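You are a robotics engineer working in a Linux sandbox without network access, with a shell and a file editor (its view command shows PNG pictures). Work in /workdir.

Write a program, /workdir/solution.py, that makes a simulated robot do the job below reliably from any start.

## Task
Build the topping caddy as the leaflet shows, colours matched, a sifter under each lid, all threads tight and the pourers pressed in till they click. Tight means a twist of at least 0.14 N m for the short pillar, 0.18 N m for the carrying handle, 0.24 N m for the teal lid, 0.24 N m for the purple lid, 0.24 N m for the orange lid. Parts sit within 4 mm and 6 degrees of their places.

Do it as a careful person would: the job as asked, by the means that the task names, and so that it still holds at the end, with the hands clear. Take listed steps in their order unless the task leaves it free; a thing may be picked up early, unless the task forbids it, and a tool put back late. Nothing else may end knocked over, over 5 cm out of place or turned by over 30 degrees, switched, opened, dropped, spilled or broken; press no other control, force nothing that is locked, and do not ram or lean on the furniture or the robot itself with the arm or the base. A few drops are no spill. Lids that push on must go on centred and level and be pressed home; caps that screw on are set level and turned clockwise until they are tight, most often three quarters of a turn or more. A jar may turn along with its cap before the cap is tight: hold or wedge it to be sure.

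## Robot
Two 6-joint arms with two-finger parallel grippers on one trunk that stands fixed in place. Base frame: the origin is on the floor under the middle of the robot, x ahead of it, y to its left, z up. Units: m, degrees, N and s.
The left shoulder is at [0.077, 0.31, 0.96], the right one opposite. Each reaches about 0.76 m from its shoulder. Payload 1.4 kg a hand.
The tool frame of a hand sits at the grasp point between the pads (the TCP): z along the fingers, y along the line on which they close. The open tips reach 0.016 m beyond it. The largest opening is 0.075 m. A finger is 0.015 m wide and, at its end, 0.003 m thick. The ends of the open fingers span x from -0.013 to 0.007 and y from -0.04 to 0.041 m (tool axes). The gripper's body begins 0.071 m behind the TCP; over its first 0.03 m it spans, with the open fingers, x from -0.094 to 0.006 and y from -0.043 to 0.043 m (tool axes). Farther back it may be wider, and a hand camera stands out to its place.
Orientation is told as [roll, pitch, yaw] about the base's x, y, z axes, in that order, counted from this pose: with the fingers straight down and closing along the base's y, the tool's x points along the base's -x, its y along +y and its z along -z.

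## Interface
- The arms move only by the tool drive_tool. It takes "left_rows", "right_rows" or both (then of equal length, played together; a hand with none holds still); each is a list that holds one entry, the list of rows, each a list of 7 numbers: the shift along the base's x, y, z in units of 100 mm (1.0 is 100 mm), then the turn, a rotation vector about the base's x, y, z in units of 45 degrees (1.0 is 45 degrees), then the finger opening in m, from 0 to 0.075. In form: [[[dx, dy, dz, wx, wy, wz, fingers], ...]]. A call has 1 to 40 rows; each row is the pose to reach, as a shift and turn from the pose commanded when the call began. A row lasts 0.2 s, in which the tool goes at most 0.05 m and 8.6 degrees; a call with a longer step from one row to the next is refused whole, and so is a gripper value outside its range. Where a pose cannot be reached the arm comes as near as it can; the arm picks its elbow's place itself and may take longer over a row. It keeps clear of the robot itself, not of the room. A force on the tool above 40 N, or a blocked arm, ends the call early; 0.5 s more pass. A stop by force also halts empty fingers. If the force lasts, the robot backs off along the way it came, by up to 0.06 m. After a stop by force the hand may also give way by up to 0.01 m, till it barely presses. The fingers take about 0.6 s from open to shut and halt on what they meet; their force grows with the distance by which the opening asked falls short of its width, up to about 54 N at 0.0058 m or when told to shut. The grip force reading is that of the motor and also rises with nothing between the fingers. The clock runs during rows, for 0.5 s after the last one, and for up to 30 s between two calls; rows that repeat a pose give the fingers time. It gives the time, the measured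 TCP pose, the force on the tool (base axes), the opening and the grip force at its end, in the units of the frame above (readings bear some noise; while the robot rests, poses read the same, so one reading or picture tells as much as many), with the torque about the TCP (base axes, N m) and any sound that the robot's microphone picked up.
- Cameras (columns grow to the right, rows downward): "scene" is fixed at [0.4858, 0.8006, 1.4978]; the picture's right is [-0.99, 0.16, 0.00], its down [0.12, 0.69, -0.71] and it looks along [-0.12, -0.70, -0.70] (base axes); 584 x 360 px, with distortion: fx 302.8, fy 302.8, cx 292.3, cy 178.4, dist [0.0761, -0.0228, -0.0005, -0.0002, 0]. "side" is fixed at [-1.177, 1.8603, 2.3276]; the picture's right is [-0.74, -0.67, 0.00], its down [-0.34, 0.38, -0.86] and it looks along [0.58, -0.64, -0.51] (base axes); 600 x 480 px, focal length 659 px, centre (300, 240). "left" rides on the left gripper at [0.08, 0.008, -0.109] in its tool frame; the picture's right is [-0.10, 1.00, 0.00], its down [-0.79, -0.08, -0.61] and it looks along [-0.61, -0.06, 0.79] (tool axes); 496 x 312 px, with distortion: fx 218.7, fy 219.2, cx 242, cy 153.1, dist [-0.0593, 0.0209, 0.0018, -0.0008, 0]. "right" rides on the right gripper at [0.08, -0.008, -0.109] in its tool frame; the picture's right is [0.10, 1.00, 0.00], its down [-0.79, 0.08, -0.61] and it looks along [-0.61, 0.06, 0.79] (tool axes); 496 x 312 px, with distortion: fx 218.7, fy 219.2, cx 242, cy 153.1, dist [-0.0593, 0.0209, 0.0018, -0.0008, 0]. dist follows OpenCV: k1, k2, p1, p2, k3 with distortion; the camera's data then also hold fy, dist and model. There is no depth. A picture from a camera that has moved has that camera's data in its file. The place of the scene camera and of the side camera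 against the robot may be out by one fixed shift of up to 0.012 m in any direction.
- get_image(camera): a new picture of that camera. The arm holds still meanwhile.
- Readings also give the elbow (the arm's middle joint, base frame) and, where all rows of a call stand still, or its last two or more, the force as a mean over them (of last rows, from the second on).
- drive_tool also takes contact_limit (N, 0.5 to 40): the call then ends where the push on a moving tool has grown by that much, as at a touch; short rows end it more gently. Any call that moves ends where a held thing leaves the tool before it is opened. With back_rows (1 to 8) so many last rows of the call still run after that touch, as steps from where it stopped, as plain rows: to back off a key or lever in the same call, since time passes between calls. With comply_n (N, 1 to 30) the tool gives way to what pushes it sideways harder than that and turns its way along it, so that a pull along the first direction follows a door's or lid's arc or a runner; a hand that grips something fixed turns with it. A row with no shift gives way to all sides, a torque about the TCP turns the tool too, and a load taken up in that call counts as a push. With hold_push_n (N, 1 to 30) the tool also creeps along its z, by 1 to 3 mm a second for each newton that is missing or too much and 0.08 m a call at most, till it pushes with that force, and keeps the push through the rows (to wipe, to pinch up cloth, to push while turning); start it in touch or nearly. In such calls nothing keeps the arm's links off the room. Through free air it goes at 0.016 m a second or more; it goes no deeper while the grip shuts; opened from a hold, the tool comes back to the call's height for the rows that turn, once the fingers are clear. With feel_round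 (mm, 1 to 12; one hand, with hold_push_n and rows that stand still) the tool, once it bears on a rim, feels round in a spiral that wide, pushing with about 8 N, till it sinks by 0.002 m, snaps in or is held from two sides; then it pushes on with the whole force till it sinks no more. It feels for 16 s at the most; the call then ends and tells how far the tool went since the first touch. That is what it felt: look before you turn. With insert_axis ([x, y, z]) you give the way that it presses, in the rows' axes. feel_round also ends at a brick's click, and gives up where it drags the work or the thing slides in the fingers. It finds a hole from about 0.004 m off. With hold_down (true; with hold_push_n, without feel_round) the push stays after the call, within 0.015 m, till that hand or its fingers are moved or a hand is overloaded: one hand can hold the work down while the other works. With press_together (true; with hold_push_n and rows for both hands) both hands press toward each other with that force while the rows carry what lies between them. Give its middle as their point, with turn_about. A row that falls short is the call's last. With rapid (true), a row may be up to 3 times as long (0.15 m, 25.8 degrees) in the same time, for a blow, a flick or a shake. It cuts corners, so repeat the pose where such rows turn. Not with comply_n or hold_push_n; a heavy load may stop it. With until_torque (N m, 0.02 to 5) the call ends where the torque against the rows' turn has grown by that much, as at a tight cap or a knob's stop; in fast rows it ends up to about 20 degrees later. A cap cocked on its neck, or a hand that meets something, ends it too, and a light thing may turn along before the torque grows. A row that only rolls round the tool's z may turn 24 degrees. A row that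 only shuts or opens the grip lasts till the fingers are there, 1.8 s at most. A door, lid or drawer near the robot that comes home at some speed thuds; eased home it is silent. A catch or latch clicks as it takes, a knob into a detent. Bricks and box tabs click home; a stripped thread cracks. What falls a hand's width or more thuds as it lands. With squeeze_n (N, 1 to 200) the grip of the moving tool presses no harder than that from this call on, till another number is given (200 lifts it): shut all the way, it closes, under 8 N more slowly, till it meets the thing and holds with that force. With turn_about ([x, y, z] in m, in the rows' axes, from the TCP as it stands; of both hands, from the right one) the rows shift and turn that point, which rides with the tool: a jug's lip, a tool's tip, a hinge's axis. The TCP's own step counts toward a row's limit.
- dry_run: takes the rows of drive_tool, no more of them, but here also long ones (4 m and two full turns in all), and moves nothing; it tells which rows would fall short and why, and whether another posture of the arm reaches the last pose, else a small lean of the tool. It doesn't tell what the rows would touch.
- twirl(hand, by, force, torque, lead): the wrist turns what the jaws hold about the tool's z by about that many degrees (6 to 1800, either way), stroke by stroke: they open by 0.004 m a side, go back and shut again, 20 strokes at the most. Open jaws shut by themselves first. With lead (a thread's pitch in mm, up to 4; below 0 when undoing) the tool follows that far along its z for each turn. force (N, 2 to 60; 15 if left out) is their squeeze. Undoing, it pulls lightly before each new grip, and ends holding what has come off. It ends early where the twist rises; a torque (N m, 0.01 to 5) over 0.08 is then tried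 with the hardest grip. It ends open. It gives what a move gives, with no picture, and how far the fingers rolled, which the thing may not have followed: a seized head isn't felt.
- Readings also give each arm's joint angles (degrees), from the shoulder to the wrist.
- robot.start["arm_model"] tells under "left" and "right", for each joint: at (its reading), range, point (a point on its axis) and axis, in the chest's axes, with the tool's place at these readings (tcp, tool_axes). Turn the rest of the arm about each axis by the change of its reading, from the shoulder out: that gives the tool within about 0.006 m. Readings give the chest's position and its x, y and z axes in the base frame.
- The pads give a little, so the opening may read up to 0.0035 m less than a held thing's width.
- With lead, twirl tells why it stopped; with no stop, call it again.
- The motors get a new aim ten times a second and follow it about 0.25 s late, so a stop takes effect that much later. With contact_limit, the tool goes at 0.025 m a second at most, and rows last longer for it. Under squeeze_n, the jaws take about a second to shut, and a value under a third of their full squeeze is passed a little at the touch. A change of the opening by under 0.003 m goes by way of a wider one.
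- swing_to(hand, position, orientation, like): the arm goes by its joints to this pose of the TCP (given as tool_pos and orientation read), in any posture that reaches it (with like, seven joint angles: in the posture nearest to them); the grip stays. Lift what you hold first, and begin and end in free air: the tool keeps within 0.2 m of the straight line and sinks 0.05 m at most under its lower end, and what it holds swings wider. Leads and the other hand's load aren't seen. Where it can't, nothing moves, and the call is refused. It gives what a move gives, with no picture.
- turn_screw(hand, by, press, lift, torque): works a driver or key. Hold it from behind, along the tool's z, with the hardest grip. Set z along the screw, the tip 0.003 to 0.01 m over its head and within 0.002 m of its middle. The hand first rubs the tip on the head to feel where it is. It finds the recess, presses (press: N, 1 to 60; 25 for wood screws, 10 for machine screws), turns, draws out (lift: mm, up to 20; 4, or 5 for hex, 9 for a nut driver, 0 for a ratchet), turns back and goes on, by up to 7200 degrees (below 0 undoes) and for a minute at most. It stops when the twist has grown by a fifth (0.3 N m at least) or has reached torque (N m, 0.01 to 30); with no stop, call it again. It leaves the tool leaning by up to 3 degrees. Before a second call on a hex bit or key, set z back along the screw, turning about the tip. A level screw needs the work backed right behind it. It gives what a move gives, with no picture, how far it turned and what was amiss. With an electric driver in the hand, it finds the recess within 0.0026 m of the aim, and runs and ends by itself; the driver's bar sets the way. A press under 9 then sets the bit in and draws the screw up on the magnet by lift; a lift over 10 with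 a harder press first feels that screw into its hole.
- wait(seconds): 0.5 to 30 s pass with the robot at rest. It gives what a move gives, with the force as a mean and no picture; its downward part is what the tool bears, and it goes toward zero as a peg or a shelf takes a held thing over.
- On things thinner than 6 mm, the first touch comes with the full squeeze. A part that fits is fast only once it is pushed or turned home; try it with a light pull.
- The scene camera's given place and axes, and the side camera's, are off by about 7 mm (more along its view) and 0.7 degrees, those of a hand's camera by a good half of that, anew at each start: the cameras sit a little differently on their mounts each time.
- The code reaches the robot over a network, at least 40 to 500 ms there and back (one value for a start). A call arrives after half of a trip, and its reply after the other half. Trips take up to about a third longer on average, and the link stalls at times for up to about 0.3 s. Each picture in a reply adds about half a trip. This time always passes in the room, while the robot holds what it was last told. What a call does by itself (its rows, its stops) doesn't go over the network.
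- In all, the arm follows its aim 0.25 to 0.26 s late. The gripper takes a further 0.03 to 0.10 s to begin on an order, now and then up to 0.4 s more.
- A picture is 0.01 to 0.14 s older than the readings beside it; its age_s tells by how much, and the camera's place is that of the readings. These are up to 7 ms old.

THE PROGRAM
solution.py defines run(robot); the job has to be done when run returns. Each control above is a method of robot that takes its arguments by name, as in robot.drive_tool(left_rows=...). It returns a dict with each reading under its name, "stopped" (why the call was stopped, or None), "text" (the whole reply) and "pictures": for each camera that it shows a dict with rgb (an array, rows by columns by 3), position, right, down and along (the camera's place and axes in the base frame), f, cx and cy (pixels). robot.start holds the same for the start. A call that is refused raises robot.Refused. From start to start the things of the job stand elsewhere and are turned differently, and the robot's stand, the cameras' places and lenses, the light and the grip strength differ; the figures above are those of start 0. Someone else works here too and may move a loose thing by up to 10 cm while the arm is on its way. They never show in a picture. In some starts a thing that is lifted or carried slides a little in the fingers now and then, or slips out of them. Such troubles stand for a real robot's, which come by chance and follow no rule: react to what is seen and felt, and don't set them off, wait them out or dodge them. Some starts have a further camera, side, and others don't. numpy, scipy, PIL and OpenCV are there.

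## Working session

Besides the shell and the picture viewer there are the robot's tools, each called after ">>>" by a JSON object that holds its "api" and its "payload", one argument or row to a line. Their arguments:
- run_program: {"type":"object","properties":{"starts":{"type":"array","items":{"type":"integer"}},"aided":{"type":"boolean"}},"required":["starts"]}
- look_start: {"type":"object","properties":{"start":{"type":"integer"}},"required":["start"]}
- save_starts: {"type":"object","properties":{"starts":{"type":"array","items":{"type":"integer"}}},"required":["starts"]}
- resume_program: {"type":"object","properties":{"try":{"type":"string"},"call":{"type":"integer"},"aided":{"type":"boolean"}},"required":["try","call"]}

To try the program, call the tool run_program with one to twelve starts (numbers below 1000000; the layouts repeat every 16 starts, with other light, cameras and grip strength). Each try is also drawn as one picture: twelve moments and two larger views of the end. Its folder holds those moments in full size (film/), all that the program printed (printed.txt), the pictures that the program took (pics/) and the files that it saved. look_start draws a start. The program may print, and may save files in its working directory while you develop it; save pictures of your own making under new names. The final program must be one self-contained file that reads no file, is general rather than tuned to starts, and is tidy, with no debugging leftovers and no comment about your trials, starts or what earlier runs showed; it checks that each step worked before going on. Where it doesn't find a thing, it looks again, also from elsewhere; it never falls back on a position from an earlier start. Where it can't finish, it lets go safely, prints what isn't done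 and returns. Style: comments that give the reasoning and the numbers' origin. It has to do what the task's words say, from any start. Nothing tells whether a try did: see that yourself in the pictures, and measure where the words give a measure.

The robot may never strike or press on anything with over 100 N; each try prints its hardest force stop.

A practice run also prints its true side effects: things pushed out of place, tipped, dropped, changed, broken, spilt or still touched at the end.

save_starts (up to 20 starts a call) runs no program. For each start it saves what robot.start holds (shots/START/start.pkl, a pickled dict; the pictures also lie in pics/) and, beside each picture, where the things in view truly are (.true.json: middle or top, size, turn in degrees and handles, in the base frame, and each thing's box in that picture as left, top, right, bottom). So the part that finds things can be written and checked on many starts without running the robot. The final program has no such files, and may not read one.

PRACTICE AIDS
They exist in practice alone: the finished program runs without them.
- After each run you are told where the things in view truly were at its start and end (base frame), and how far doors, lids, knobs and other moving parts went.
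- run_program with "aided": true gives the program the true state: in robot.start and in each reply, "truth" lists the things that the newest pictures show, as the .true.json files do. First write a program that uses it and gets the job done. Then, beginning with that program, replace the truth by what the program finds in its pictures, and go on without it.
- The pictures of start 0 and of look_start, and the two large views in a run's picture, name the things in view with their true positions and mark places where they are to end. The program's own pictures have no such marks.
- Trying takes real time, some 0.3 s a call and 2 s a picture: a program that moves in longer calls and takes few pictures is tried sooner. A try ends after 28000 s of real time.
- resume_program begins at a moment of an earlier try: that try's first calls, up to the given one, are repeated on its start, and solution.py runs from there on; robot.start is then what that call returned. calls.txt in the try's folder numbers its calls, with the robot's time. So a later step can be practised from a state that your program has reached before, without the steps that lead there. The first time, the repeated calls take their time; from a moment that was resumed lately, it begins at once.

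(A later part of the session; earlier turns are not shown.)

```bash
cd /workdir; ls; wc -l src/*.py; diff -r src src_v7 && echo same; cat src/h_skills.py
```

```text
__pycache__
dev
mont.py
pics
runs
shots
solution.py
src
src_v1
src_v2
src_v3
src_v4
src_v5
src_v6
src_v7
start0
tr.py
v
   135 src/a_math.py
   311 src/b_shapes.py
   116 src/c_belief.py
   207 src/d_arm.py
   279 src/e_view.py
   233 src/f_bench.py
   265 src/g_motion.py
   547 src/h_skills.py
   361 src/i_job.py
  2454 total
same


# -------------------------------------------------------------------- skills

# A part is pinched `height` above its foot, with the point of the pads that lies `depth` beyond the TCP.
# The fingers creep in a little as they bed down, and by more where the pillar turns a flat to them.
Grip = namedtuple('Grip', 'height depth width creep', defaults=[1.1 * MM])
GRIPS = {kind: [Grip(*np.array(g) * MM) for g in grips] for kind, grips in {
    'base': [(43.3, 7, 24.5, 4), (189.3, 2, 31.4)], 'pillar': [(19, 7, 24.5, 4)], 'plate': [(17, 8, 30, 2)],
    'handle': [(117, 2, 31.4)], 'cruet': [(82, 0, 46), (127, 6, 23.2)], 'pourer': [(24, 8, 25.2)], 'shaker': [(68, 0, 46)],
    'sifter': [(17.5, 9, 42)], 'lid': [(14, 6, 51.6)], 'closed shaker': [(86, 6, 51.6)]}.items()}
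WEIGHTS = {'base': 4.7, 'pillar': 0.3, 'plate': 1.5, 'handle': 0.4, 'cruet': 1, 'pourer': 0.1, 'shaker': 0.7,
           'sifter': 0.1, 'lid': 0.1, 'closed shaker': 0.9}     # N, from how far the arm sags under them
LEANS, TURNS = np.arange(0, 86, 7.5) * DEG, np.arange(-120, 121, 7.5) * DEG
SIDE_LEANS = np.arange(-105, 121, 7.5) * DEG    # from a lying part's axis; farther round, the hand would touch its foot
EASY = 0.5              # a plan with this score keeps some 6 mm and 5 degrees to spare
STANDOFF = 45 * MM      # from here the hand's camera sees a part just beyond the fingertips
LIFT, HOVER = 30 * MM, 15 * MM      # a part is raised by this much, and brought this high over its entry
# A thread's drag grows over its last 30 degrees, to about 0.12 N m over the asked twist; then comes a hard stop.
SPARE_TWIST = 0.1       # over the asked twist: the reading holds 0.04 N m of friction and 0.03 of noise
STOP_TWIST = 0.23       # and this much over it is only read at the stop
LONGEST_THREAD = 2600 * DEG     # 4 mm at a pitch of 1 mm, a turn to find its start, and half as much again
TOUCH = 1.5             # N: enough to keep a part down on its seat, too little to shift the base
HOLD_DOWN = 8.0         # N: pressed on the bench like this, the base stays put until a thread is at its stop
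STEP = 7 * MM           # a part is let down by so much at a time; if it meets a rim, that makes 2 to 4 N
# Where a part that stays on a rim is tried next, in units of its seat's play. These leave no gap for the hole to hide in.
PECKS = np.array([r * rot(Z * 2 * np.pi * k / n) @ X for r, n in ((1.2, 6), (2.3, 9)) for k in range(n)])
PLAY = 14 * MM          # the fingers open this much wider than a part
# Where on the bench the cameras look for parts.
STATIONS = {'left': [(0.50, 0.06), (0.39, 0.20), (0.39, 0.32), (0.40, 0.45), (0.58, 0.38)],
            'right': [(0.50, 0.06), (0.39, -0.10), (0.38, -0.22), (0.39, -0.33), (0.55, -0.26), (0.67, -0.12), (0.67, -0.28)]}
SIGHTS = np.array([(0, 58), (30, 48), (-30, 62), (50, 40), (-50, 40)]) * DEG     # heading and elevation, round by round

Hold = namedtuple('Hold', 'arm grip lean heading')


def hold_pose(hold, foot, turn=0.0):
    """The tool pose in which a hand holds an upright part whose foot is at that point."""
    T = hand_pose(foot + Z * hold.grip.height, hold.heading + turn, hold.lean)
    return shifted(T, -hold.grip.depth * T[:3, 2])


def hold_on(hold, T):
    """The same for a part at the pose T, which may lean or lie: the hand is tipped along with it."""
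    return tipped(T) @ hold_pose(hold, np.zeros(3))


def backed_off(T, way=STANDOFF):
    """T drawn back halfway between straight up and along the fingers."""
    return shifted(T, way * unit(Z - T[:3, 2]))


def opening(grip):
    return min(grip.width + PLAY, OPEN)


def strokes(comfort):
    """For each of TURNS, how far the hand can go on clockwise from there."""
    runs = np.zeros(len(TURNS))
    for i in range(1, len(TURNS)):
        runs[i] = (runs[i - 1] + TURNS[i] - TURNS[i - 1]) * (min(comfort[i - 1], comfort[i]) > 0.3)
    return runs


class Seat(namedtuple('Seat', 'parent at rest entry play slack torque axes', defaults=(0, 0, 0, np.eye(3)))):
    """Where a part's foot belongs on its parent. It comes to lie `rest` above that before it is screwed or pressed
    home, and counts as there within `slack`. At `entry` the two are just clear of each other; it goes in from
    `play` to the side."""

    def frame(self):
        return self.parent.world() if self.parent else pose()

    def world(self, above=0.0):
        return self.frame() @ pose(self.at + Z * above, self.axes)

    def offset(self, part):
        return apply(inverse(self.frame()), part.world()[:3, 3]) - self.at


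def spot_at(T):
    """A seat on the bench or in the rack. There a part is let down until it touches."""
    return Seat(None, T[:3, 3], -SLIDE - STEP, LIFT - HOVER, axes=T[:3, :3])


class Worker(Mover):
    """Picks parts up and brings them to their seats."""

    def glance(self, arm, point, *wishes, **more):
        """Looks at a point, if the camera can get there."""
        with suppress(NoWay):
            return self.look_at(arm, point, *wishes, **more)
        return {}

    def nearer_arm(self, point):
        return self.left if point[1] > 0.03 else self.right

    def survey(self, wanted):
        """Looks over the bench until each of the `wanted` parts has been seen from two places. A part that got
        lost is looked for first where it was."""
        def missing():
            return [p for p in wanted if not p.known]

        for rounds, (turn, elevation) in enumerate(SIGHTS):
            for part in missing():
                part.fallen |= rounds > 1
            lost = {arm: [p.middle()[:2] for p in missing() if p.sightings and self.nearer_arm(p.middle()) is arm] for arm in self.arms}
            for arm, places, far in [(arm, lost[arm], 0.33) for arm in self.arms] + [(arm, STATIONS[arm.side], 0.28) for arm in self.arms]:
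                for x, y in places:
                    if missing():
                        self.glance(arm, (x, y, TABLE + 0.03), far, turn, elevation)
                self.confirm(arm, turn)
            unsure = [p.name for p in wanted if not p.known or p.sightings < 2]
            if not unsure:
                return
        raise Trouble('not found: ' + ', '.join(unsure))

    def confirm(self, arm, turn):
        """Takes a closer look at the parts on this arm's side that have been seen only once."""
        for part in self.parts:
            if part.known and part.sightings < 2 and self.nearer_arm(part.middle()) is arm:
                if not self.glance(arm, part.middle(), 0.2 + part.shape.size / 2, turn + 15 * DEG, ignore=[part]).get(part):
                    part.known = False
        self.park(arm)

    def comfort(self, arm, paths, width, ignore, support):
        """For paths (n, steps, 4, 4): 1 where all along there is room to spare, down to 0 where there is none."""
        q = arm.solve(paths)
        score = np.minimum(arm.room(q).min(1) / (10 * DEG), 1)
        for step in range(paths.shape[1]):
            ok = score > 0
            if ok.any():
                score[ok] = np.minimum(score[ok], self.clearance(arm, q[ok, step], width, ignore, support) / (12 * MM))
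        return score

    def holds_at(self, arm, grip, part, T, rise, support, leans=LEANS):
        """The comfort of each hold (lean, turn) on a part at the pose T that is to rise or sink by `rise`."""
        headings = arm.bearing(T[:3, 3]) + TURNS
        # Of a lying part, the pads can only get at the two sides.
        fit = (tilt_of(T) < LYING) | (np.abs(wrap(headings - np.arctan2(T[1, 2], T[0, 2]), np.pi)) < 4 * DEG)
        score = np.zeros((len(leans), len(TURNS)))
        poses = [hold_on(Hold(arm, grip, lean, heading), T) for lean in leans for heading in headings[fit]]
        paths = np.array([[S, shifted(S, Z * rise), backed_off(S, STANDOFF / 2), backed_off(S)] for S in poses])
        ignore = self.family(part) + [self.other(arm)]
        score[:, fit] = self.comfort(arm, paths, opening(grip), ignore, support).reshape(len(leans), -1)
        return score - (score > 0) * 0.03 * (TURNS / (60 * DEG)) ** 2

    def merit(self, hold, part, comfort):
        """The hand's own camera judges a fit best at a middling lean. What has failed before counts less."""
        failures = sum(h.arm is hold.arm and abs(h.lean - hold.lean) < 10 * DEG for h in part.tried)
        return comfort * max(1 - 0.2 * ((hold.lean - 33 * DEG) / (40 * DEG)) ** 2, 0.3) * 0.6 ** failures

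    def plan(self, part, seat):
        """The best holds, for taking a part and for setting it on its seat, and their score. Both have the same lean."""
        best, here, goal = (0, None, None), part.world(), seat.world()
        rise = max(part.seat.entry + HOVER - part.seat.offset(part)[2], 0) if part.seat else LIFT
        lying = tilt_of(here) > LYING
        for arm, grip in product(self.arms, GRIPS[part.shape.kind]):
            first, last = (arm.bearing(T[:3, 3]) + TURNS for T in (here, goal))
            leans = SIDE_LEANS if lying else LEANS
            take = self.holds_at(arm, grip, part, here, rise, part.parent or self.rack, leans)
            if part is self.pillar and not lying:
                take[:, np.abs(wrap(first - yaw_of(here), PILLAR.symmetry)) > 8 * DEG] = 0
            leans, take = leans[take.max(1) > 0], take[take.max(1) > 0]
            if not len(leans):
                continue
            give = self.holds_at(arm, grip, part, goal, seat.entry + HOVER, seat.parent or self.rack, leans)
            for i, lean in enumerate(leans):
                pairs = np.minimum(take[i][:, None], give[i])
                if part is self.plate:      # it has to arrive with its holes over the pockets
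                    pairs[np.abs(wrap(last - first[:, None] + yaw_of(here) - yaw_of(goal), np.pi)) > 4 * DEG] = 0
                if seat.torque:             # the thread should catch in the first stroke
                    pairs = pairs * np.minimum(strokes(give[i]) / (90 * DEG), 1) ** 0.5
                a, b = np.unravel_index(pairs.argmax(), pairs.shape)
                hold = Hold(arm, grip, lean, first[a])
                score = self.merit(hold, part, pairs[a, b])
                if score > best[0]:
                    best = score, hold, hold._replace(heading=last[b])
        return best

    def fingers(self, arm, width, **options):
        """Opens or shuts the fingers without moving the arm."""
        return self.send(arm, [arm.command], width, **options)

    def grasp(self, hold, part):
        """Shuts the hand on a part, which the pads centre and square up between them."""
        arm, grip = hold.arm, hold.grip
        self.fingers(arm, 0.0)
        if not -5 * MM < arm.width - grip.width < 2 * MM:
            raise Trouble(f'the fingers closed to {arm.width / MM:.0f} mm on the {part.name}')

    def take_over(self, hold, part):
        """From now on the part rides with the hand, its axis midway between the pads."""
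        arm, grip = hold.arm, hold.grip
        part.hand_over(arm, np.r_[0.4 * MM, 3 * MM, 0.4 * MM, 2 * DEG, 0.5 * DEG, 2 * DEG])
        axis = part.local[:3, 2]
        J = np.zeros((2, len(self.belief.cov)))
        J[:, part.slot] = lever(axis * grip.height)[1], lever(axis)[1] - np.eye(6)[1]
        self.belief.observe(J, -np.array([apply(part.local, Z * grip.height)[1], axis[1]]), [0.25 * MM, 0.3 * DEG])
        arm.held, arm.in_hand, arm.pinch, arm.slid = part, part.local, arm.width - grip.creep, False
        arm.load = sum(WEIGHTS[p.shape.kind] for p in self.family(part))

    def check_held(self, arm, eye=None):
        """Looks at the held part, and again with more doubt if it is not as it was."""
        for scale in (1, 6):
            arm.allow_slip(scale)
            if self.look(eye or arm, [arm.held])[arm.held] is not False:
                break

    def approach(self, hold, part):
        """Brings the open hand to a part, makes sure by sight that it is still there, and shuts the fingers on it."""
        arm = hold.arm
        self.note('plan', part, hold)  # DEV
        part.tried.append(hold)
        self.park(self.other(arm))
        self.travel(arm, backed_off(hold_on(hold, part.world())), opening(hold.grip))
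        self.seen.clear()
        for doubt in (0, 6):
            self.belief.loosen(part.bottom().slot, spread(doubt, 0, 0, doubt))
            self.look(arm, self.family(part))
            if self.shows(part.bottom()):
                return self.close_in(hold, part, hold_on(hold, part.world()))
        part.known = part.parent is not None
        raise Trouble(f'the {part.name} is not where it was')

    def close_in(self, hold, part, T):
        self.glide(hold.arm, backed_off(T, 25 * MM))
        self.glide(hold.arm, T, 0.04)
        self.settle(hold.arm, T, 1.6 * MM)
        self.grasp(hold, part)

    def pick(self, hold, part):
        arm = hold.arm
        self.approach(hold, part)
        arm.origin = hold, part.world()
        self.take_over(hold, part)
        if part.seat:
            self.lift_out(hold, part, part.seat)
        else:
            self.glide(arm, shifted(arm.world(), Z * LIFT), 0.04)

    def tool_for(self, hold, part, seat, above):
        """The tool pose that puts the held part so high above a seat, turned about its axis to suit the hold's heading."""
        place = seat.world(above)
        T = place @ inverse(part.local)
        turn = wrap(hold.heading - heading_of(inverse(tipped(place)) @ T))
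        if part in (self.base, self.plate):     # these have to face the way that is asked
            turn -= wrap(turn, part.shape.symmetry)
        return turned(T, place[:3, 3], place[:3, 2] * turn)

    def guide(self, hold, part, seat, above):
        """Moves the held part to that height above a seat, slowly, as it may touch."""
        self.glide(hold.arm, self.tool_for(hold, part, seat, above), 0.025, wrench=np.zeros(6))
        return seat.offset(part)[2]

    def doubt(self, part, seat):
        """How unsure it is where the part's foot is over its seat: the largest spread, and its heading."""
        spreads, ways = np.linalg.eigh(self.covariance(part, seat.parent)[:2, :2])
        return np.sqrt(spreads[1]), np.arctan2(ways[1, 1], ways[0, 1])

    def line_up(self, hold, part, seat, least_views):
        """Lines the held part up over its seat. A camera tells little along its line of sight, so if need be
        the other hand's camera goes to look across the way that is least sure."""
        arm, watcher, point = hold.arm, self.other(hold.arm), seat.world(seat.entry + 5 * MM)[:3, 3]
        self.seen.clear()
        self.check_held(arm)
        for views in range(3):
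            doubt, way = self.doubt(part, seat)
            self.note('doubt', doubt, way)  # DEV
< truncated lines 299-314 >
...* 0.7, 1.2 * MM))

    def sink(self, hold, part, seat):
        """Lets the part down in short steps, so that it never bears hard on anything. Gives the height at which it stays."""
        height, bottom = seat.offset(part)[2], seat.rest - 3 * MM
        while True:
            before, height = height, self.guide(hold, part, seat, max(height - STEP, bottom))
            if before - STEP < bottom or before - height < STEP / 3:
                self.note('lowered', hold.arm, part, seat, height)  # DEV
                return height

    def stir(self, arm, T):
        """Presses lightly while the hand spirals 3 mm out from T and back, so that a part on a rim finds its hole."""
        t = np.linspace(0, 1, 38)[1:, None]
        spiral = 3 * MM * np.minimum(t / 0.8, (1 - t) / 0.2) * (X * np.cos(8 * np.pi * t) + Y * np.sin(8 * np.pi * t))
        self.drive(arm, arm.solve([shifted(T, v) for v in spiral]), wrench=np.r_[-Z * TOUCH, 0, 0, 0])

    def lower(self, hold, part, seat):
        """Lets the part down to its seat. If it stays on a rim it is stirred there, then lifted a little and tried
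        at points round about. True if it got all the way."""
        arm, aim, rim, pecks = hold.arm, seat, np.inf, []
        while (height := self.sink(hold, part, aim)) > seat.rest + seat.slack:
            if height < rim - 5 * MM:
                if rim < np.inf:        # it has got past an earlier rim, so it is on the seat's axis
                    self.belief.observe(part.relative_jacobian(seat.parent)[:2], (seat.world(height) - part.world())[:2, 3],
                                        [seat.play / 2] * 2)
                self.belief.loosen(part.slot, spread(1.5, 1.5, 0, 0))
                aim, rim, pecks = seat, height, list(PECKS * seat.play)
                self.stir(arm, self.tool_for(hold, part, seat, rim - 1.5 * MM))
            elif pecks:
                last, aim = aim, seat._replace(at=seat.at + pecks.pop(0))
                hop = [self.tool_for(hold, part, s, rim + 3 * MM) for s in (last, last, aim, aim)]
                self.drive(arm, arm.solve(hop), wrench=np.zeros(6))
            else:
                return False
        return True

    def lift_out(self, hold, part, seat):
        """Straightens the part up over its seat and draws it out in steps, so that a jam cannot lift the caddy."""
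        height = self.guide(hold, part, seat, seat.offset(part)[2])
        while height < seat.entry + 3 * MM:
            before, height = height, self.guide(hold, part, seat, height + 12 * MM)
            if height < before + 3 * MM:
                self.take_as_seated(part, seat, 2)
                hold.arm.held = None
                raise Trouble(f'the {part.name} is jammed')
        self.glide(hold.arm, self.tool_for(hold, part, seat, seat.entry + HOVER), 0.03)

    def insert(self, hold, part, seat):
        """Carries the held part to its seat and lets it down there. If it stays on a rim, it is lifted and aimed anew."""
        self.travel(hold.arm, self.tool_for(hold, part, seat, seat.entry + HOVER))
        for attempt in range(3):
            self.line_up(hold, part, seat, attempt > 0)
            if self.lower(hold, part, seat):
                return self.set_in(hold.arm, seat)
            self.lift_out(hold, part, seat)
            self.belief.loosen(part.slot, spread(1, 1, 1, 1))
            self.belief.loosen(seat.parent.slot, spread(1, 0.1, 0.1, 0.3))
        raise Trouble(f'the {part.name} does not go in')

    def set_in(self, arm, seat):
        """The held part has got down to its seat, which from here on tells where it is."""
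        part, across = arm.held, seat.play / MM / 3
        self.belief.observe(part.relative_jacobian(seat.parent)[:3], seat.world(seat.rest)[:3, 3] - part.world()[:3, 3],
                            spread(2 * across, 2, 0, 0)[:3])
        self.take_as_seated(part, seat, across)
        arm.held = None

    def take_as_seated(self, part, seat, across):
        """Puts a part on its seat in the belief. It sinks by `rest` as it is fastened, and turns if it has a thread."""
        yaw = yaw_of(inverse(seat.world()) @ part.world())
        part.put(seat.parent, upright(seat.at + Z * seat.rest / 2, yaw), spread(across, 0.3 + seat.rest / MM / 4, 0.4, 15 if seat.torque else 2))
        part.seat = seat

    def relax(self, arm):
        """Stops pushing and bearing, so that the arm will not spring off when the fingers open."""
        arm.load = 0.0
        self.glide(arm, arm.world(), wrench=np.zeros(6))

    def open_hand(self, hold):
        self.relax(hold.arm)
        self.fingers(hold.arm, opening(hold.grip))
        self.seen.clear()

    def wind(self, arm, axis, angle, speed, wrench, lead_in=0, **options):
        """Turns the hand about the upright through the point `axis`, at `speed` (rad/s), after `lead_in` rows at rest."""
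        n = int(abs(angle) / (speed * ROW)) + 1
        poses = [turned(arm.world(), axis, Z * angle * t) for t in np.r_[[0] * lead_in, np.arange(1, n + 1) / n, 1, 1]]
        return self.drive(arm, arm.solve(poses), wrench=wrench, **options)

    def stroke(self, hold, part):
        """The hold from which the hand can turn the seated part farthest, and the heading at which it ends."""
        arm, foot = hold.arm, part.world()[:3, 3]
        comfort = self.holds_at(arm, hold.grip, part, pose(foot), 0, part.parent)
        runs = np.minimum([strokes(row) for row in comfort], 135 * DEG)
        i, k = np.unravel_index(np.argmax(runs - 0.5 * np.abs(LEANS - hold.lean)[:, None] - 0.05 * np.abs(TURNS - runs / 2)), runs.shape)
        if not runs[i, k]:
            raise Trouble(f'there is no room to turn the {part.name}')
        start = arm.bearing(foot) + TURNS[k]
        return hold._replace(lean=LEANS[i], heading=start), start - runs[i, k]

    def feel(self, hold, part):
        """The soft arm gives way to a seated part until the pads are centred on it, which tells where its axis is."""
        arm, up = hold.arm, part.world()[:3, 2] * hold.grip.height
        across, way = arm.world()[:3, 1], part.world()[:3, 3] + up - arm.world()[:3, 3]
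        self.belief.loosen((part.parent if part.shape.kind == 'lid' else self.base).slot, spread(0.5, 0, 0, 0.2))
        J = across @ (lever(up) @ part.relative_jacobian(arm))[:3]
        self.belief.observe(J[None], np.array([-way @ across]), [0.5 * MM])
        self.note('feel', way @ across)  # DEV

    def regrip(self, hold, part):
        """Takes a new hold on a seated part. Where the straight way there is tight or tilts the fingers, it goes round."""
        arm, T = hold.arm, hold_pose(hold, part.world()[:3, 3])
        self.open_hand(hold)
        way = between(arm.world(), T, np.linspace(0, 1, 19))
        comfort = self.comfort(arm, way[:, None], opening(hold.grip), self.family(part) + [self.other(arm)], part.parent)
        if np.abs(way[:, 2, 1]).max() > 4 * DEG or comfort.min() < min(0.25, *comfort[[0, -1]] - 0.08):
            self.note('round', arm, part, np.abs(way[:, 2, 1]).max() / DEG, comfort)  # DEV
            self.glide(arm, backed_off(arm.world()))
            self.travel(arm, backed_off(T))
            self.close_in(hold, part, T)
        else:
            self.glide(arm, T, 0.09)
            self.grasp(hold, part)
        self.feel(hold, part)

    def tighten(self, arm, part, end):
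        """Turns on in short steps till the thread is at its stop. False if it still runs or the stroke ends."""
        twist, firm, begun, push = 0.0, 0, heading_of(arm.world()), 0 if part.carrier() else HOLD_DOWN
        while wrap(heading_of(arm.world()) - end) > 0 and wrap(begun - heading_of(arm.world())) < 60 * DEG:
            step = (5 if twist < part.seat.torque + SPARE_TWIST else 3.5) * DEG
            reply = self.wind(arm, part.world()[:3, 3], -step, 20 * DEG, np.r_[0, 0, -push, 0, 0, -max(twist, 0)])
            twist = reply[arm.side + '_ft_torque'][2]
            self.note('twist', arm, part, twist)  # DEV
            firm += twist > part.seat.torque + SPARE_TWIST
            if twist > part.seat.torque + STOP_TWIST or firm > 4:
                return True
        return False

    def first_stroke(self, hold, part):
        """The heading up to which the hand can turn a seated part as it holds it now."""
        arm, foot = hold.arm, part.world()[:3, 3]
        comfort = self.holds_at(arm, hold.grip, part, pose(foot), 0, part.parent)[np.argmin(np.abs(LEANS - hold.lean))]
        return hold.heading - strokes(comfort)[np.argmin(np.abs(TURNS + arm.bearing(foot) - hold.heading))]

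    def screw(self, hold, part, end, next_stroke):
        """Turns a part clockwise, stroke by stroke, until it is tight. The first stroke ends at the heading `end`."""
        arm, run, push = hold.arm, 0.0, 0 if part.carrier() else TOUCH
        while run < LONGEST_THREAD:
            run += max(wrap(heading_of(arm.world()) - end), 45 * DEG)
            while wrap(heading_of(arm.world()) - end) > 8 * DEG:
                reply = self.wind(arm, part.world()[:3, 3], wrap(end - heading_of(arm.world())), 35 * DEG,
                                  np.r_[0, 0, -push, 0, 0, 0], until_torque=0.2)
                self.note('stroke', arm, part)  # DEV
                self.feel(hold, part)
                if not reply['stopped']:
                    break
                if self.tighten(arm, part, end):
                    self.fasten(arm, part)
                    return hold
            hold, end = next_stroke
            self.regrip(hold, part)
        raise Trouble(f'the {part.name} does not get tight')

    def fasten(self, arm, part):
        """The part is home now, and the pillar has turned to where the pads hold it best."""
        part.put(part.parent, upright(part.seat.at, heading_of(arm.world()) - yaw_of(part.parent.world())), spread(0.3, 0.3, 0.3, 4))
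        part.fast = True

    def leave(self, hold, part):
        """Lets go of a part, draws back and looks at it."""
        self.open_hand(hold)
        self.belief.loosen(part.bottom().slot, spread(1, 0, 0, 0.5))
        self.glide(hold.arm, backed_off(hold.arm.world()))
        self.look(hold.arm, self.family(part))

    def set_down(self, hold, part, spot):
        """Lets the held part down on the bench or in the rack till it touches. The fingers stay shut."""
        arm = hold.arm
        self.travel(arm, self.tool_for(hold, part, spot, LIFT))
        self.check_held(arm)
        self.settle(arm, self.tool_for(hold, part, spot, 20 * MM))
        height = self.sink(hold, part, spot)
        arm.held, part.seat = None, None
        if arm.slid or abs(height) > 8 * MM:    # there is no telling whether it will stand
            return self.lose(part)
        self.belief.observe(part.jacobian()[2:3], np.array([-height]), [2 * MM])
        if tilt_of(T := part.world()) > LYING:      # it may roll a little
            return part.hand_over(None, spread(4, 1.5, 3, 3))
        part.hand_over(None, spread(1.4, 0, 0, 2))
        self.belief.replace(part.slot, np.eye(len(self.belief.cov))[part.slot] * np.c_[[1, 1, 0, 0, 0, 1]], spread(0, 0.3, 0.2, 0))
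        part.local = upright(np.r_[T[:2, 3], spot.at[2]], yaw_of(T))

    def carry(self, part, take, give, spot):
        """Moves a part to another spot on the bench."""
        self.pick(take, part)
        self.set_down(give, part, spot)
        self.leave(give, part)
        if not self.shows(part):
            raise Trouble(f'the {part.name} is not where it was put')
        part.tried.pop()

    def free_spots(self, part, R=np.eye(3)):
        """Places on the bench with room for a part that has the axes R, well apart from each other, the best first."""
        shape, half = part.shape, R[:, 2] * part.shape.height / 2
        middle = TABLE + (half[2] if R[2, 2] > 0.5 else shape.radius)
        places = np.array([(x, y, middle) for x in np.arange(0.35, 0.6, 0.02) for y in np.arange(-0.36, 0.4, 0.02)])
        gaps = np.min([p.gaps(places + k * half) for p in self.things() if p.bottom() is not part for k in (-1, 0, 1)], 0)
        # The arms reach best near the middle of the bench's edge.
        order, found = np.argsort((np.abs(places[:, 1]) + places[:, 0]) / 4 - np.minimum(gaps, 0.08)), []
        for place in places[order[gaps[order] > shape.radius + 10 * MM]]:
            if all(length(place - other) > 60 * MM for other in found):
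                found.append(place)
        return [spot_at(pose(place - half, R)) for place in found]

    def stage(self, part, seat, score):
        """Moves a part to a free spot, if from there it can be taken to its seat clearly better than with that score."""
        here, least, best, spots = part.local, 1.5 * score, None, self.free_spots(part)[:16]
        if tilt_of(here) > LYING:       # it may first have to be laid where, and how, a hand can stand it up
            spots += [spot for yaw in np.arange(0, 360, 45) * DEG for spot in self.free_spots(part, on_its_side(yaw))[:5]]
        for spot in spots:
            part.local = spot.world()
            onward = self.plan(part, seat)[0]
            part.local = here
            if onward > least:
                there, *holds = self.plan(part, spot)
                if there > least:
                    least, best = min(there, onward), (*holds, spot)
            if best and least > EASY:
                break
        if best:
            self.carry(part, *best)
        return bool(best)

    def put_back(self, arm):
        """Returns the held part to where it came from or, failing that, to a free spot."""
        part, (hold, T) = arm.held, arm.origin
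        if part.seat and not arm.slid:
            with suppress(Trouble):
                self.insert(hold, part, part.seat)
        if not arm.held:
            return
        home = spot_at(T)
        if arm.room(arm.solve(self.tool_for(hold, part, home, 0))) < 0:       # then the picture of it has misled
            part.put(arm, arm.in_hand, spread(2, 2, 3, 3))
        choices = [(hold._replace(heading=arm.bearing(spot.at)), spot) for spot in self.free_spots(part)]
        if not part.seat:       # a part that has slid may topple, so it is not taken back among the others
            choices.insert(len(choices) if arm.slid and length(home.offset(part)[:2]) > 30 * MM else 0, (hold, home))
        for hold, spot in choices:
            with suppress(NoWay):
                return self.set_down(hold, part, spot)
        raise Trouble(f'there is nowhere to put the {part.name} down')

    def let_go(self, arm):
        """Frees a hand, whatever it was doing."""
        if arm.held:
            self.put_back(arm)
        gripping = arm.aim == 0
        if gripping or self.clearance(arm, arm.posture()[None])[0] < MARGIN:
            self.relax(arm)
            if gripping:
                self.fingers(arm, min(arm.width + PLAY, OPEN))
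            with suppress(NoWay):
                self.glide(arm, backed_off(arm.world()), 0.04)
```

```bash
cd /workdir; cat src/i_job.py
```

```text
# ----------------------------------------------------------------------- job

# Where the base is moved to (x, y, turn). There both arms reach every pocket, with room to turn the lids.
WORK_PLACE = np.array([0.43, -0.03, -103 * DEG])
LID_PUSH = np.array([4.0, 9.0])     # N along the fingers and down: then a shaker stays put while its thread runs
LID_RUN = 680 * DEG     # how far a lid turns before it is snug
FOOT_GRIP = Grip(*np.array([14, 6, 45.4, 3]) * MM)      # so low on a shaker, one hand leaves the other room at the lid
# The hand at the lid turns through this much. Its heading stays 120 to 240 degrees from that of the hand
# at the foot, which keeps the two 12 mm apart.
LAST_STROKE = 50 * DEG
FACINGS = np.array([170, 190, 205, 220, 240]) * DEG
TRIES = 6               # at each step
Meeting = namedtuple('Meeting', 'foot heading facing')
# `seat` gives the part's seat when the time has come; `on_the_way` is done while it is in the air, `finish` once it
# lies there. A step without a seat only checks that the part still sits right.
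Step = namedtuple('Step', 'part seat finish on_the_way', defaults=(None, None, None))


def seat_mm(parent, at, rest, entry, play, slack=2.2, torque=0.0):
    return Seat(parent, np.array(at) * MM, *np.array([rest, entry, play, slack]) * MM, torque)


class Job(Worker):
    """The leaflet's steps, in its order."""

    def __init__(self, robot):
        super().__init__(robot)
        self.finished = set()       # the numbers of the steps that are done

    def pocket(self, colour):
        """A jar is aimed midway between its pocket and the plate's hole over it."""
        pocket = np.r_[POCKETS[colour], POCKET_FLOOR] * MM
        holes = apply(self.plate.local, np.c_[HOLES, np.zeros(len(HOLES))])[:, :2]
        hole = holes[np.linalg.norm(holes - pocket[:2], axis=1).argmin()]
        return seat_mm(self.base, np.r_[(pocket[:2] + hole) / 2, pocket[2]] / MM, 0, 43, 2.8, 3.5)

    def steps(self):
        """Heights are in mm, from the parts' models; the twists are those that the task asks for."""
        def on(*seat, **more):
            return lambda: seat_mm(*seat, **more)

        def pocket(colour):
            return lambda: self.pocket(colour)

        # The middle jar of a row goes in first, while there is room on both sides of it.
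        oils, spices = ('red', 'green', 'yellow'), ('purple', 'orange', 'teal')
        yield Step(self.pillar, on(self.base, (0, 0, 24.3), 4, 10, 1.2, torque=0.14), self.screw_in)
        yield Step(self.plate, on(self.base, (0, 0, 50.3), 0, 31, 1.6, 3))
        yield Step(self.handle, on(self.plate, (0, 0, 22), 4, 9, 1.2, torque=0.18), self.screw_in)
        for c in oils:
            yield Step(self.cruets[c], pocket(c))
        for c in oils:
            yield Step(self.pourers[c], on(self.cruets[c], (0, 0, 120.6), 9, 14, 2), self.press)
        for c in spices:
            yield Step(self.shakers[c], pocket(c))
        for c, sifter in zip(spices, self.sifters):
            yield Step(sifter, on(self.shakers[c], (0, 0, 79.4), 0, 8, 1.6, 4.5))
        # A shaker spins in its pocket long before its lid is tight, and there is no room there for a second hand.
        # So the lid is run down in place, and the shaker is lifted out for the last twist and put back.
        for c, sifter in zip(spices, self.sifters):
            yield Step(sifter)
            yield Step(self.lids[c], on(self.shakers[c], (0, 0, 80), 3.5, 18, 1.6, torque=0.24), self.run_down)
            yield Step(self.shakers[c], pocket(c), on_the_way=self.tighten_aloft)
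        for jar in (*self.shakers.values(), *self.cruets.values()):
            yield Step(jar)

    def pending(self):
        return [(number, step) for number, step in enumerate(self.steps()) if number not in self.finished]

    def reopen(self, part):
        """The last step that seated this part has to be done again, and so have the checks after it."""
        for number, step in list(enumerate(self.steps()))[::-1]:
            if step.part is part and number in self.finished:
                self.finished.remove(number)
                if step.seat:
                    break

    def work_place(self, gain):
        """The pose for the base that is nearest to WORK_PLACE and clear of all else, or its present one unless
        a move would gain that much."""
        others = np.vstack([apply(p.world(), p.shape.skin) for p in self.things() if p.bottom() is not self.base])
        others = np.unique(np.round(others[:, :2] / (4 * MM)), axis=0) * 4 * MM @ [1, 1j]
        now = np.r_[self.base.world()[:2, 3], WORK_PLACE[2] + wrap(yaw_of(self.base.world()) - WORK_PLACE[2])]
        places = np.array([now, *(WORK_PLACE + np.array(list(product(range(-3, 9), range(-4, 11), range(-5, 10)))) * [10 * MM, 10 * MM, 4 * DEG])])
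        gaps = []
        for x, y, turn in places:
            local = (others - complex(x, y)) * np.exp(-1j * turn)
            gaps.append(np.hypot(*np.maximum(np.abs([local.real, local.imag]) - BOARD[0, :, None] * MM, 0)).min())
        cost = (((places - WORK_PLACE) / [25 * MM, 35 * MM, 12 * DEG]) ** 2).sum(1) + (np.maximum(22 * MM - np.array(gaps), 0) / (9 * MM)) ** 2
        cost[1:] += np.where(np.array(gaps[1:]) > 8 * MM, gain, np.inf)
        x, y, turn = places[np.argmin(cost)]
        return upright((x, y, TABLE), turn)

    def move_base(self):
        """Carries the base to the work place while it has a knob, the tight pillar or handle, and nothing loose on it.
        Dragged, the base would unscrew."""
        base, by_handle = self.base, self.handle.fast
        knob, count, gain = (self.handle, 4, 2.5) if by_handle else (self.pillar, 2, 0.7)
        if not knob.fast or len(self.family(base)) > count:
            return
        here, goal = base.world(), self.work_place(gain)
        turn = wrap(yaw_of(goal) - yaw_of(here))
        if length(goal[:2, 3] - here[:2, 3]) < MM and abs(turn) < DEG:
            return
        grip, best = GRIPS['base'][by_handle], (0, None)
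        for arm in self.arms:
            holds = [Hold(arm, grip, lean, yaw_of(knob.world()) + a)
                     for lean in LEANS[2:7] for a in np.arange(0, 359 * DEG, knob.shape.symmetry or 20 * DEG)]
            ends = [[hold_pose(h, here[:3, 3]), hold_pose(h, goal[:3, 3], turn)] for h in holds]
            paths = np.array([[S for T in poses for S in (T, backed_off(T))] for poses in ends])
            for hold, score in zip(holds, self.comfort(arm, paths, opening(grip), [base, knob, self.other(arm)], None)):
                score = self.merit(hold, base, score - 0.05 * abs(wrap(hold.heading - arm.bearing(goal[:3, 3]))))
                if score > best[0]:
                    best = score, hold
        if hold := best[1]:
            self.carry(base, hold, hold._replace(heading=hold.heading + turn), spot_at(goal))

    def screw_in(self, hold, part):
        part.parent.fast = True     # what is under a thread is not to be taken up again
        self.feel(hold, part)
        hold = self.screw(hold, part, self.first_stroke(hold, part), self.stroke(hold, part))
        # At the stop the base may turn along, and the plate may be dragged round a little.
        self.belief.loosen(self.base.slot, spread(1, 0, 0, 6 if part is self.pillar else 2))
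        self.belief.loosen(self.plate.slot, spread(0.3, 0, 0, 2))
        return hold

    def press(self, hold, pourer):
        """Presses a pourer in, harder and harder (N) till it has snapped, and once more."""
        arm = hold.arm
        for push in (3, 6, 9, 12):
            snapped = self.snaps
            self.drive(arm, arm.solve([arm.world()] * 3), wrench=np.r_[0, 0, -push, 0, 0, 0])
            self.note('press', arm, pourer, pourer.seat, push)  # DEV
            if snapped and push > 3:
                self.fasten(arm, pourer)
                return hold
        raise Trouble(f'the {pourer.name} does not snap in')

    def run_down(self, hold, lid):
        """Runs a lid down its thread while the shaker stands in its pocket."""
        shaker = lid.parent
        self.parts = [p for p in self.parts if p is lid or p.parent is not shaker]      # the sifter is out of sight now
        self.feel(hold, lid)
        arm, end, next_stroke, run = hold.arm, self.first_stroke(hold, lid), self.stroke(hold, lid), 0.0
        for _ in range(30):
            begun = heading_of(arm.world())
            if wrap(begun - end) > 8 * DEG:
                ahead = rot(Z * (begun + wrap(end - begun) / 2)) @ X
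                self.wind(arm, lid.world()[:3, 3], wrap(end - begun), 35 * DEG, np.r_[LID_PUSH @ [ahead, -Z], 0, 0, 0], 2)
                self.note('stroke', arm, lid)  # DEV
                run += wrap(begun - heading_of(arm.world()))
            if run > LID_RUN:
                break
            hold, end = next_stroke
            self.regrip(hold, lid)
        lid.put(shaker, pose(lid.seat.at), spread(0.3, 0.5, 0.3, 15))
        self.parts.remove(lid)      # from now on the two are seen, and taken, as one
        shaker.shape = closed_shaker_shape(lid.shape.material)
        return hold

    def meeting(self, hold, shaker):
        """Where the shaker can hang by its lid, as low as may be, for the other hand to take it by the foot."""
        arm, helper = hold.arm, self.other(hold.arm)
        options = [Meeting(np.array([x, y, TABLE + z]), -helper.sign * heading * DEG, facing) for z, heading, x, y, facing in product(
            (0.13, 0.16, 0.19, 0.22, 0.25), (105, 90, 75, 60), (0.33, 0.36, 0.39), (-0.08, -0.04, 0, 0.04, 0.08), FACINGS)]
        ignore = self.family(shaker) + self.arms
        low = [hold_pose(Hold(helper, FOOT_GRIP, np.pi / 2, m.heading), m.foot) for m in options]
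        score = self.comfort(helper, np.array([[T, shifted(T, -STANDOFF * T[:3, 2])] for T in low]), opening(FOOT_GRIP), ignore, None)
        high = [[hold_pose(hold._replace(heading=m.heading + m.facing - a), m.foot) for a in (0, LAST_STROKE)] for m in options]
        score = np.minimum(score, self.comfort(arm, np.array(high), opening(hold.grip), ignore, None))
        for p in self.things():
            if p not in ignore:
                gaps = p.shape.distance(apply(inverse(p.world()), np.array([m.foot for m in options]))) - shaker.shape.radius
                score = np.minimum(score, gaps / MARGIN)
        best = np.argmax(score - (score > 0) * [m.foot[2] - TABLE + 0.2 * abs(m.facing - np.pi - LAST_STROKE / 2) for m in options]
                         + (score > 0))
        self.note('meeting', score[best], options[best])  # DEV
        if score[best] <= 0:
            raise Trouble(f'there is no room for both hands on the {shaker.name}')
        return options[best]

    def tighten_aloft(self, whole, shaker):
        """One hand has lifted the shaker by its lid; the other holds its foot against the last twist."""
        arm, helper, lid = whole.arm, self.other(whole.arm), self.lids[shaker.shape.material]
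        if lid.fast:
            return
        meeting = self.meeting(whole, shaker)
        top = Hold(arm, whole.grip._replace(height=whole.grip.height - lid.seat.at[2]), whole.lean, meeting.heading + meeting.facing)
        low, end = Hold(helper, FOOT_GRIP, np.pi / 2, meeting.heading), top.heading - LAST_STROKE
        self.travel(arm, self.tool_for(top, shaker, spot_at(pose(meeting.foot)), 0))
        T = hold_pose(low, shaker.world()[:3, 3])
        self.travel(helper, shifted(T, -STANDOFF * T[:3, 2]), opening(FOOT_GRIP))
        self.check_held(arm, helper)
        try:
            T = hold_pose(low, shaker.world()[:3, 3])
            self.glide(helper, T, 0.04)
            self.settle(helper, T)
            self.fingers(helper, 0.0)
            if helper.width < FOOT_GRIP.width / 2:
                self.lid_came_off(top, lid)
            self.take_over(low, shaker)
            arm.held, arm.load, helper.origin = None, 0.0, (low, arm.origin[1])
            self.screw(top, lid, end, (top, end))
        finally:
            if helper.held:
                self.glide(arm, arm.world(), wrench=np.zeros(6))
                self.grasp(top, lid)
                self.take_over(whole, shaker)
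                helper.held = None
            self.open_hand(low)
            self.glide(helper, shifted(helper.world(), -STANDOFF * helper.world()[:3, 2]))
        self.check_held(arm, helper)
        self.park(helper)

    def lid_came_off(self, hold, lid):
        """The hand has only the lid, and the shaker still stands in its pocket."""
        arm, shaker = hold.arm, lid.parent
        lid.hand_over(arm, spread(0.3, 0.3, 0.3, 0))
        self.parts.append(lid)
        shaker.shape = shaker_shape(lid.shape.material)
        shaker.put(self.base, pose(shaker.seat.at), spread(1, 0.3, 0.4, 15))
        arm.held, arm.in_hand, arm.origin = lid, lid.local, (arm.origin[0]._replace(grip=hold.grip), lid.seat.world())
        self.reopen(lid)
        raise Trouble(f'the {shaker.name} does not hang from its lid')

    def seek_on_seat(self, part):
        """Looks for a part on its seat with growing doubt, at last as if it leant on a rim. True if it shows."""
        for doubt, turn in (((0, 0, 0, 0), 0), ((2, 3, 2, 5), 40), ((0, 0, 0, 0), -40), ((4, 6, 10, 5), 0)):
            if not self.shows(part):
                self.belief.loosen(part.slot, spread(*doubt))
                self.glance(self.nearer_arm(part.middle()), part.middle(), 0.2 + part.shape.size / 2, turn * DEG, ignore=self.family(part))
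        return self.shows(part)

    def fault(self, part):
        """Tells what is amiss, if anything, with a part that should sit on its seat. Its step is then open again."""
        if not self.seek_on_seat(part) and part.misses:
            self.lose(part)
            self.reopen(part)
            return f'the {part.name} is not on its seat'
        # The task allows 4 mm and 6 degrees. The jars only pass the plate if it is turned by under 2 degrees.
        askew = part is self.plate and abs(wrap(yaw_of(part.local), np.pi)) > 1.5 * DEG
        if askew or length(part.seat.offset(part)) > 4 * MM or tilt_of(part.local) > 5 * DEG:
            self.reopen(part)
            return f'the {part.name} does not sit right'
        return None

    def fit(self, step):
        """Brings a part to its seat and fastens it, or does what is left of that. Gives the hold that is still on it."""
        self.move_base()
        part, seat = step.part, step.seat()
        score, take, hold = self.plan(part, seat)
        self.note('score', part, score)  # DEV
        if score < 0.9 * EASY and not part.seat and self.stage(part, seat, score):
            score, take, hold = self.plan(part, seat)
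            self.note('score', part, score)  # DEV
        if not score:
            raise Trouble(f'neither arm can get at the {part.name}')
        if part.seat and step.finish and tilt_of(part.world()) < LEANING:
            self.approach(hold, part)
        else:
            self.pick(take, part)
            if step.on_the_way:
                step.on_the_way(hold, part)
            self.insert(hold, part, seat)
        self.checkpoint('in', hold)  # DEV
        return step.finish(hold, part) if step.finish else hold

    def do(self, number, step):
        """Does a step and checks its outcome by sight. What is fastened has been checked by feel or by ear as well."""
        if step.seat:
            hold = self.fit(step)
            self.finished.add(number)
            self.snaps = 0
            self.leave(hold, step.part)
        if step.finish and not self.shows(self.base):
            raise Trouble('the caddy is not where it was')
        if not step.finish and (fault := self.fault(step.part)):
            raise Trouble(fault)
        self.finished.add(number)
        step.part.tried = []

    def free_hands(self):
        for arm in sorted(self.arms, key=lambda a: a.held is not None):
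            self.let_go(arm)
            with suppress(NoWay):
                self.park(arm)

    def find_caddy(self):
        base = self.base
        for doubt, turn in ((3, 0), (8, 30 * DEG), (20, -30 * DEG)):
            self.belief.loosen(base.slot, spread(doubt, 0, 0, 2 + doubt / 3))
            seen = self.glance(self.nearer_arm(base.middle()), base.middle(), 0.33, turn, ignore=self.family(base))
            if seen.get(base) or seen.get(self.plate) and self.plate.seat:
                return
        base.known = False
        self.survey([base])

    def recover(self, step):
        """Frees the hands, makes sure of the caddy and of the part at hand, and finds whatever is lost."""
        part = step.part
        self.free_hands()
        self.seen.clear()
        self.find_caddy()
        if step.seat and not part.known:        # it may have fallen onto its seat
            below = part.local
            self.take_as_seated(part, step.seat(), 1.5)
            part.known, part.sightings = True, 1
            if self.seek_on_seat(part):
                part.sightings = 2
            else:
                self.lose(part)
                part.local = below
        elif part.known and not part.parent:
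            self.belief.loosen(part.slot, spread(4, 0, 0, 4))
            part.sightings = 1
        for other in self.family(self.base):
            if other.seat and not other.fast and other.bottom() is self.base and (other.misses or other is part):
                self.fault(other)
        self.survey(self.parts)

    def build(self):
        """Works through the steps. Where one goes wrong, the scene is looked over and the work is taken up again."""
        troubles, shaken = Counter(), False
        self.survey(self.parts)
        self.checkpoint('survey')  # DEV
        while self.pending():
            number, step = self.pending()[0]
            try:
                if shaken:
                    self.recover(step)
                    number, step = self.pending()[0]
                self.do(number, step)
                self.note('done', step)  # DEV
                shaken = False
            except (Trouble, np.linalg.LinAlgError) as trouble:
                troubles[number] += 1
                if troubles[number] == TRIES:
                    raise Trouble(trouble) from None
                print(f'{trouble}; trying again')
                self.note('trouble', trouble)  # DEV
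                shaken = True

    def checkpoint(self, *what):  # DEV
        pass  # DEV


def run(robot):
    job = Job(robot)
    try:
        job.build()
        print('the caddy is built')
    except Trouble as trouble:
        print(f'giving up: {trouble}')
        print('not done or not checked:', ', '.join(dict.fromkeys(step.part.name for _, step in job.pending())))
    for _ in range(3):
        try:
            return job.free_hands()
        except Trouble as trouble:
            print(f'could not get the hands clear: {trouble}')
```

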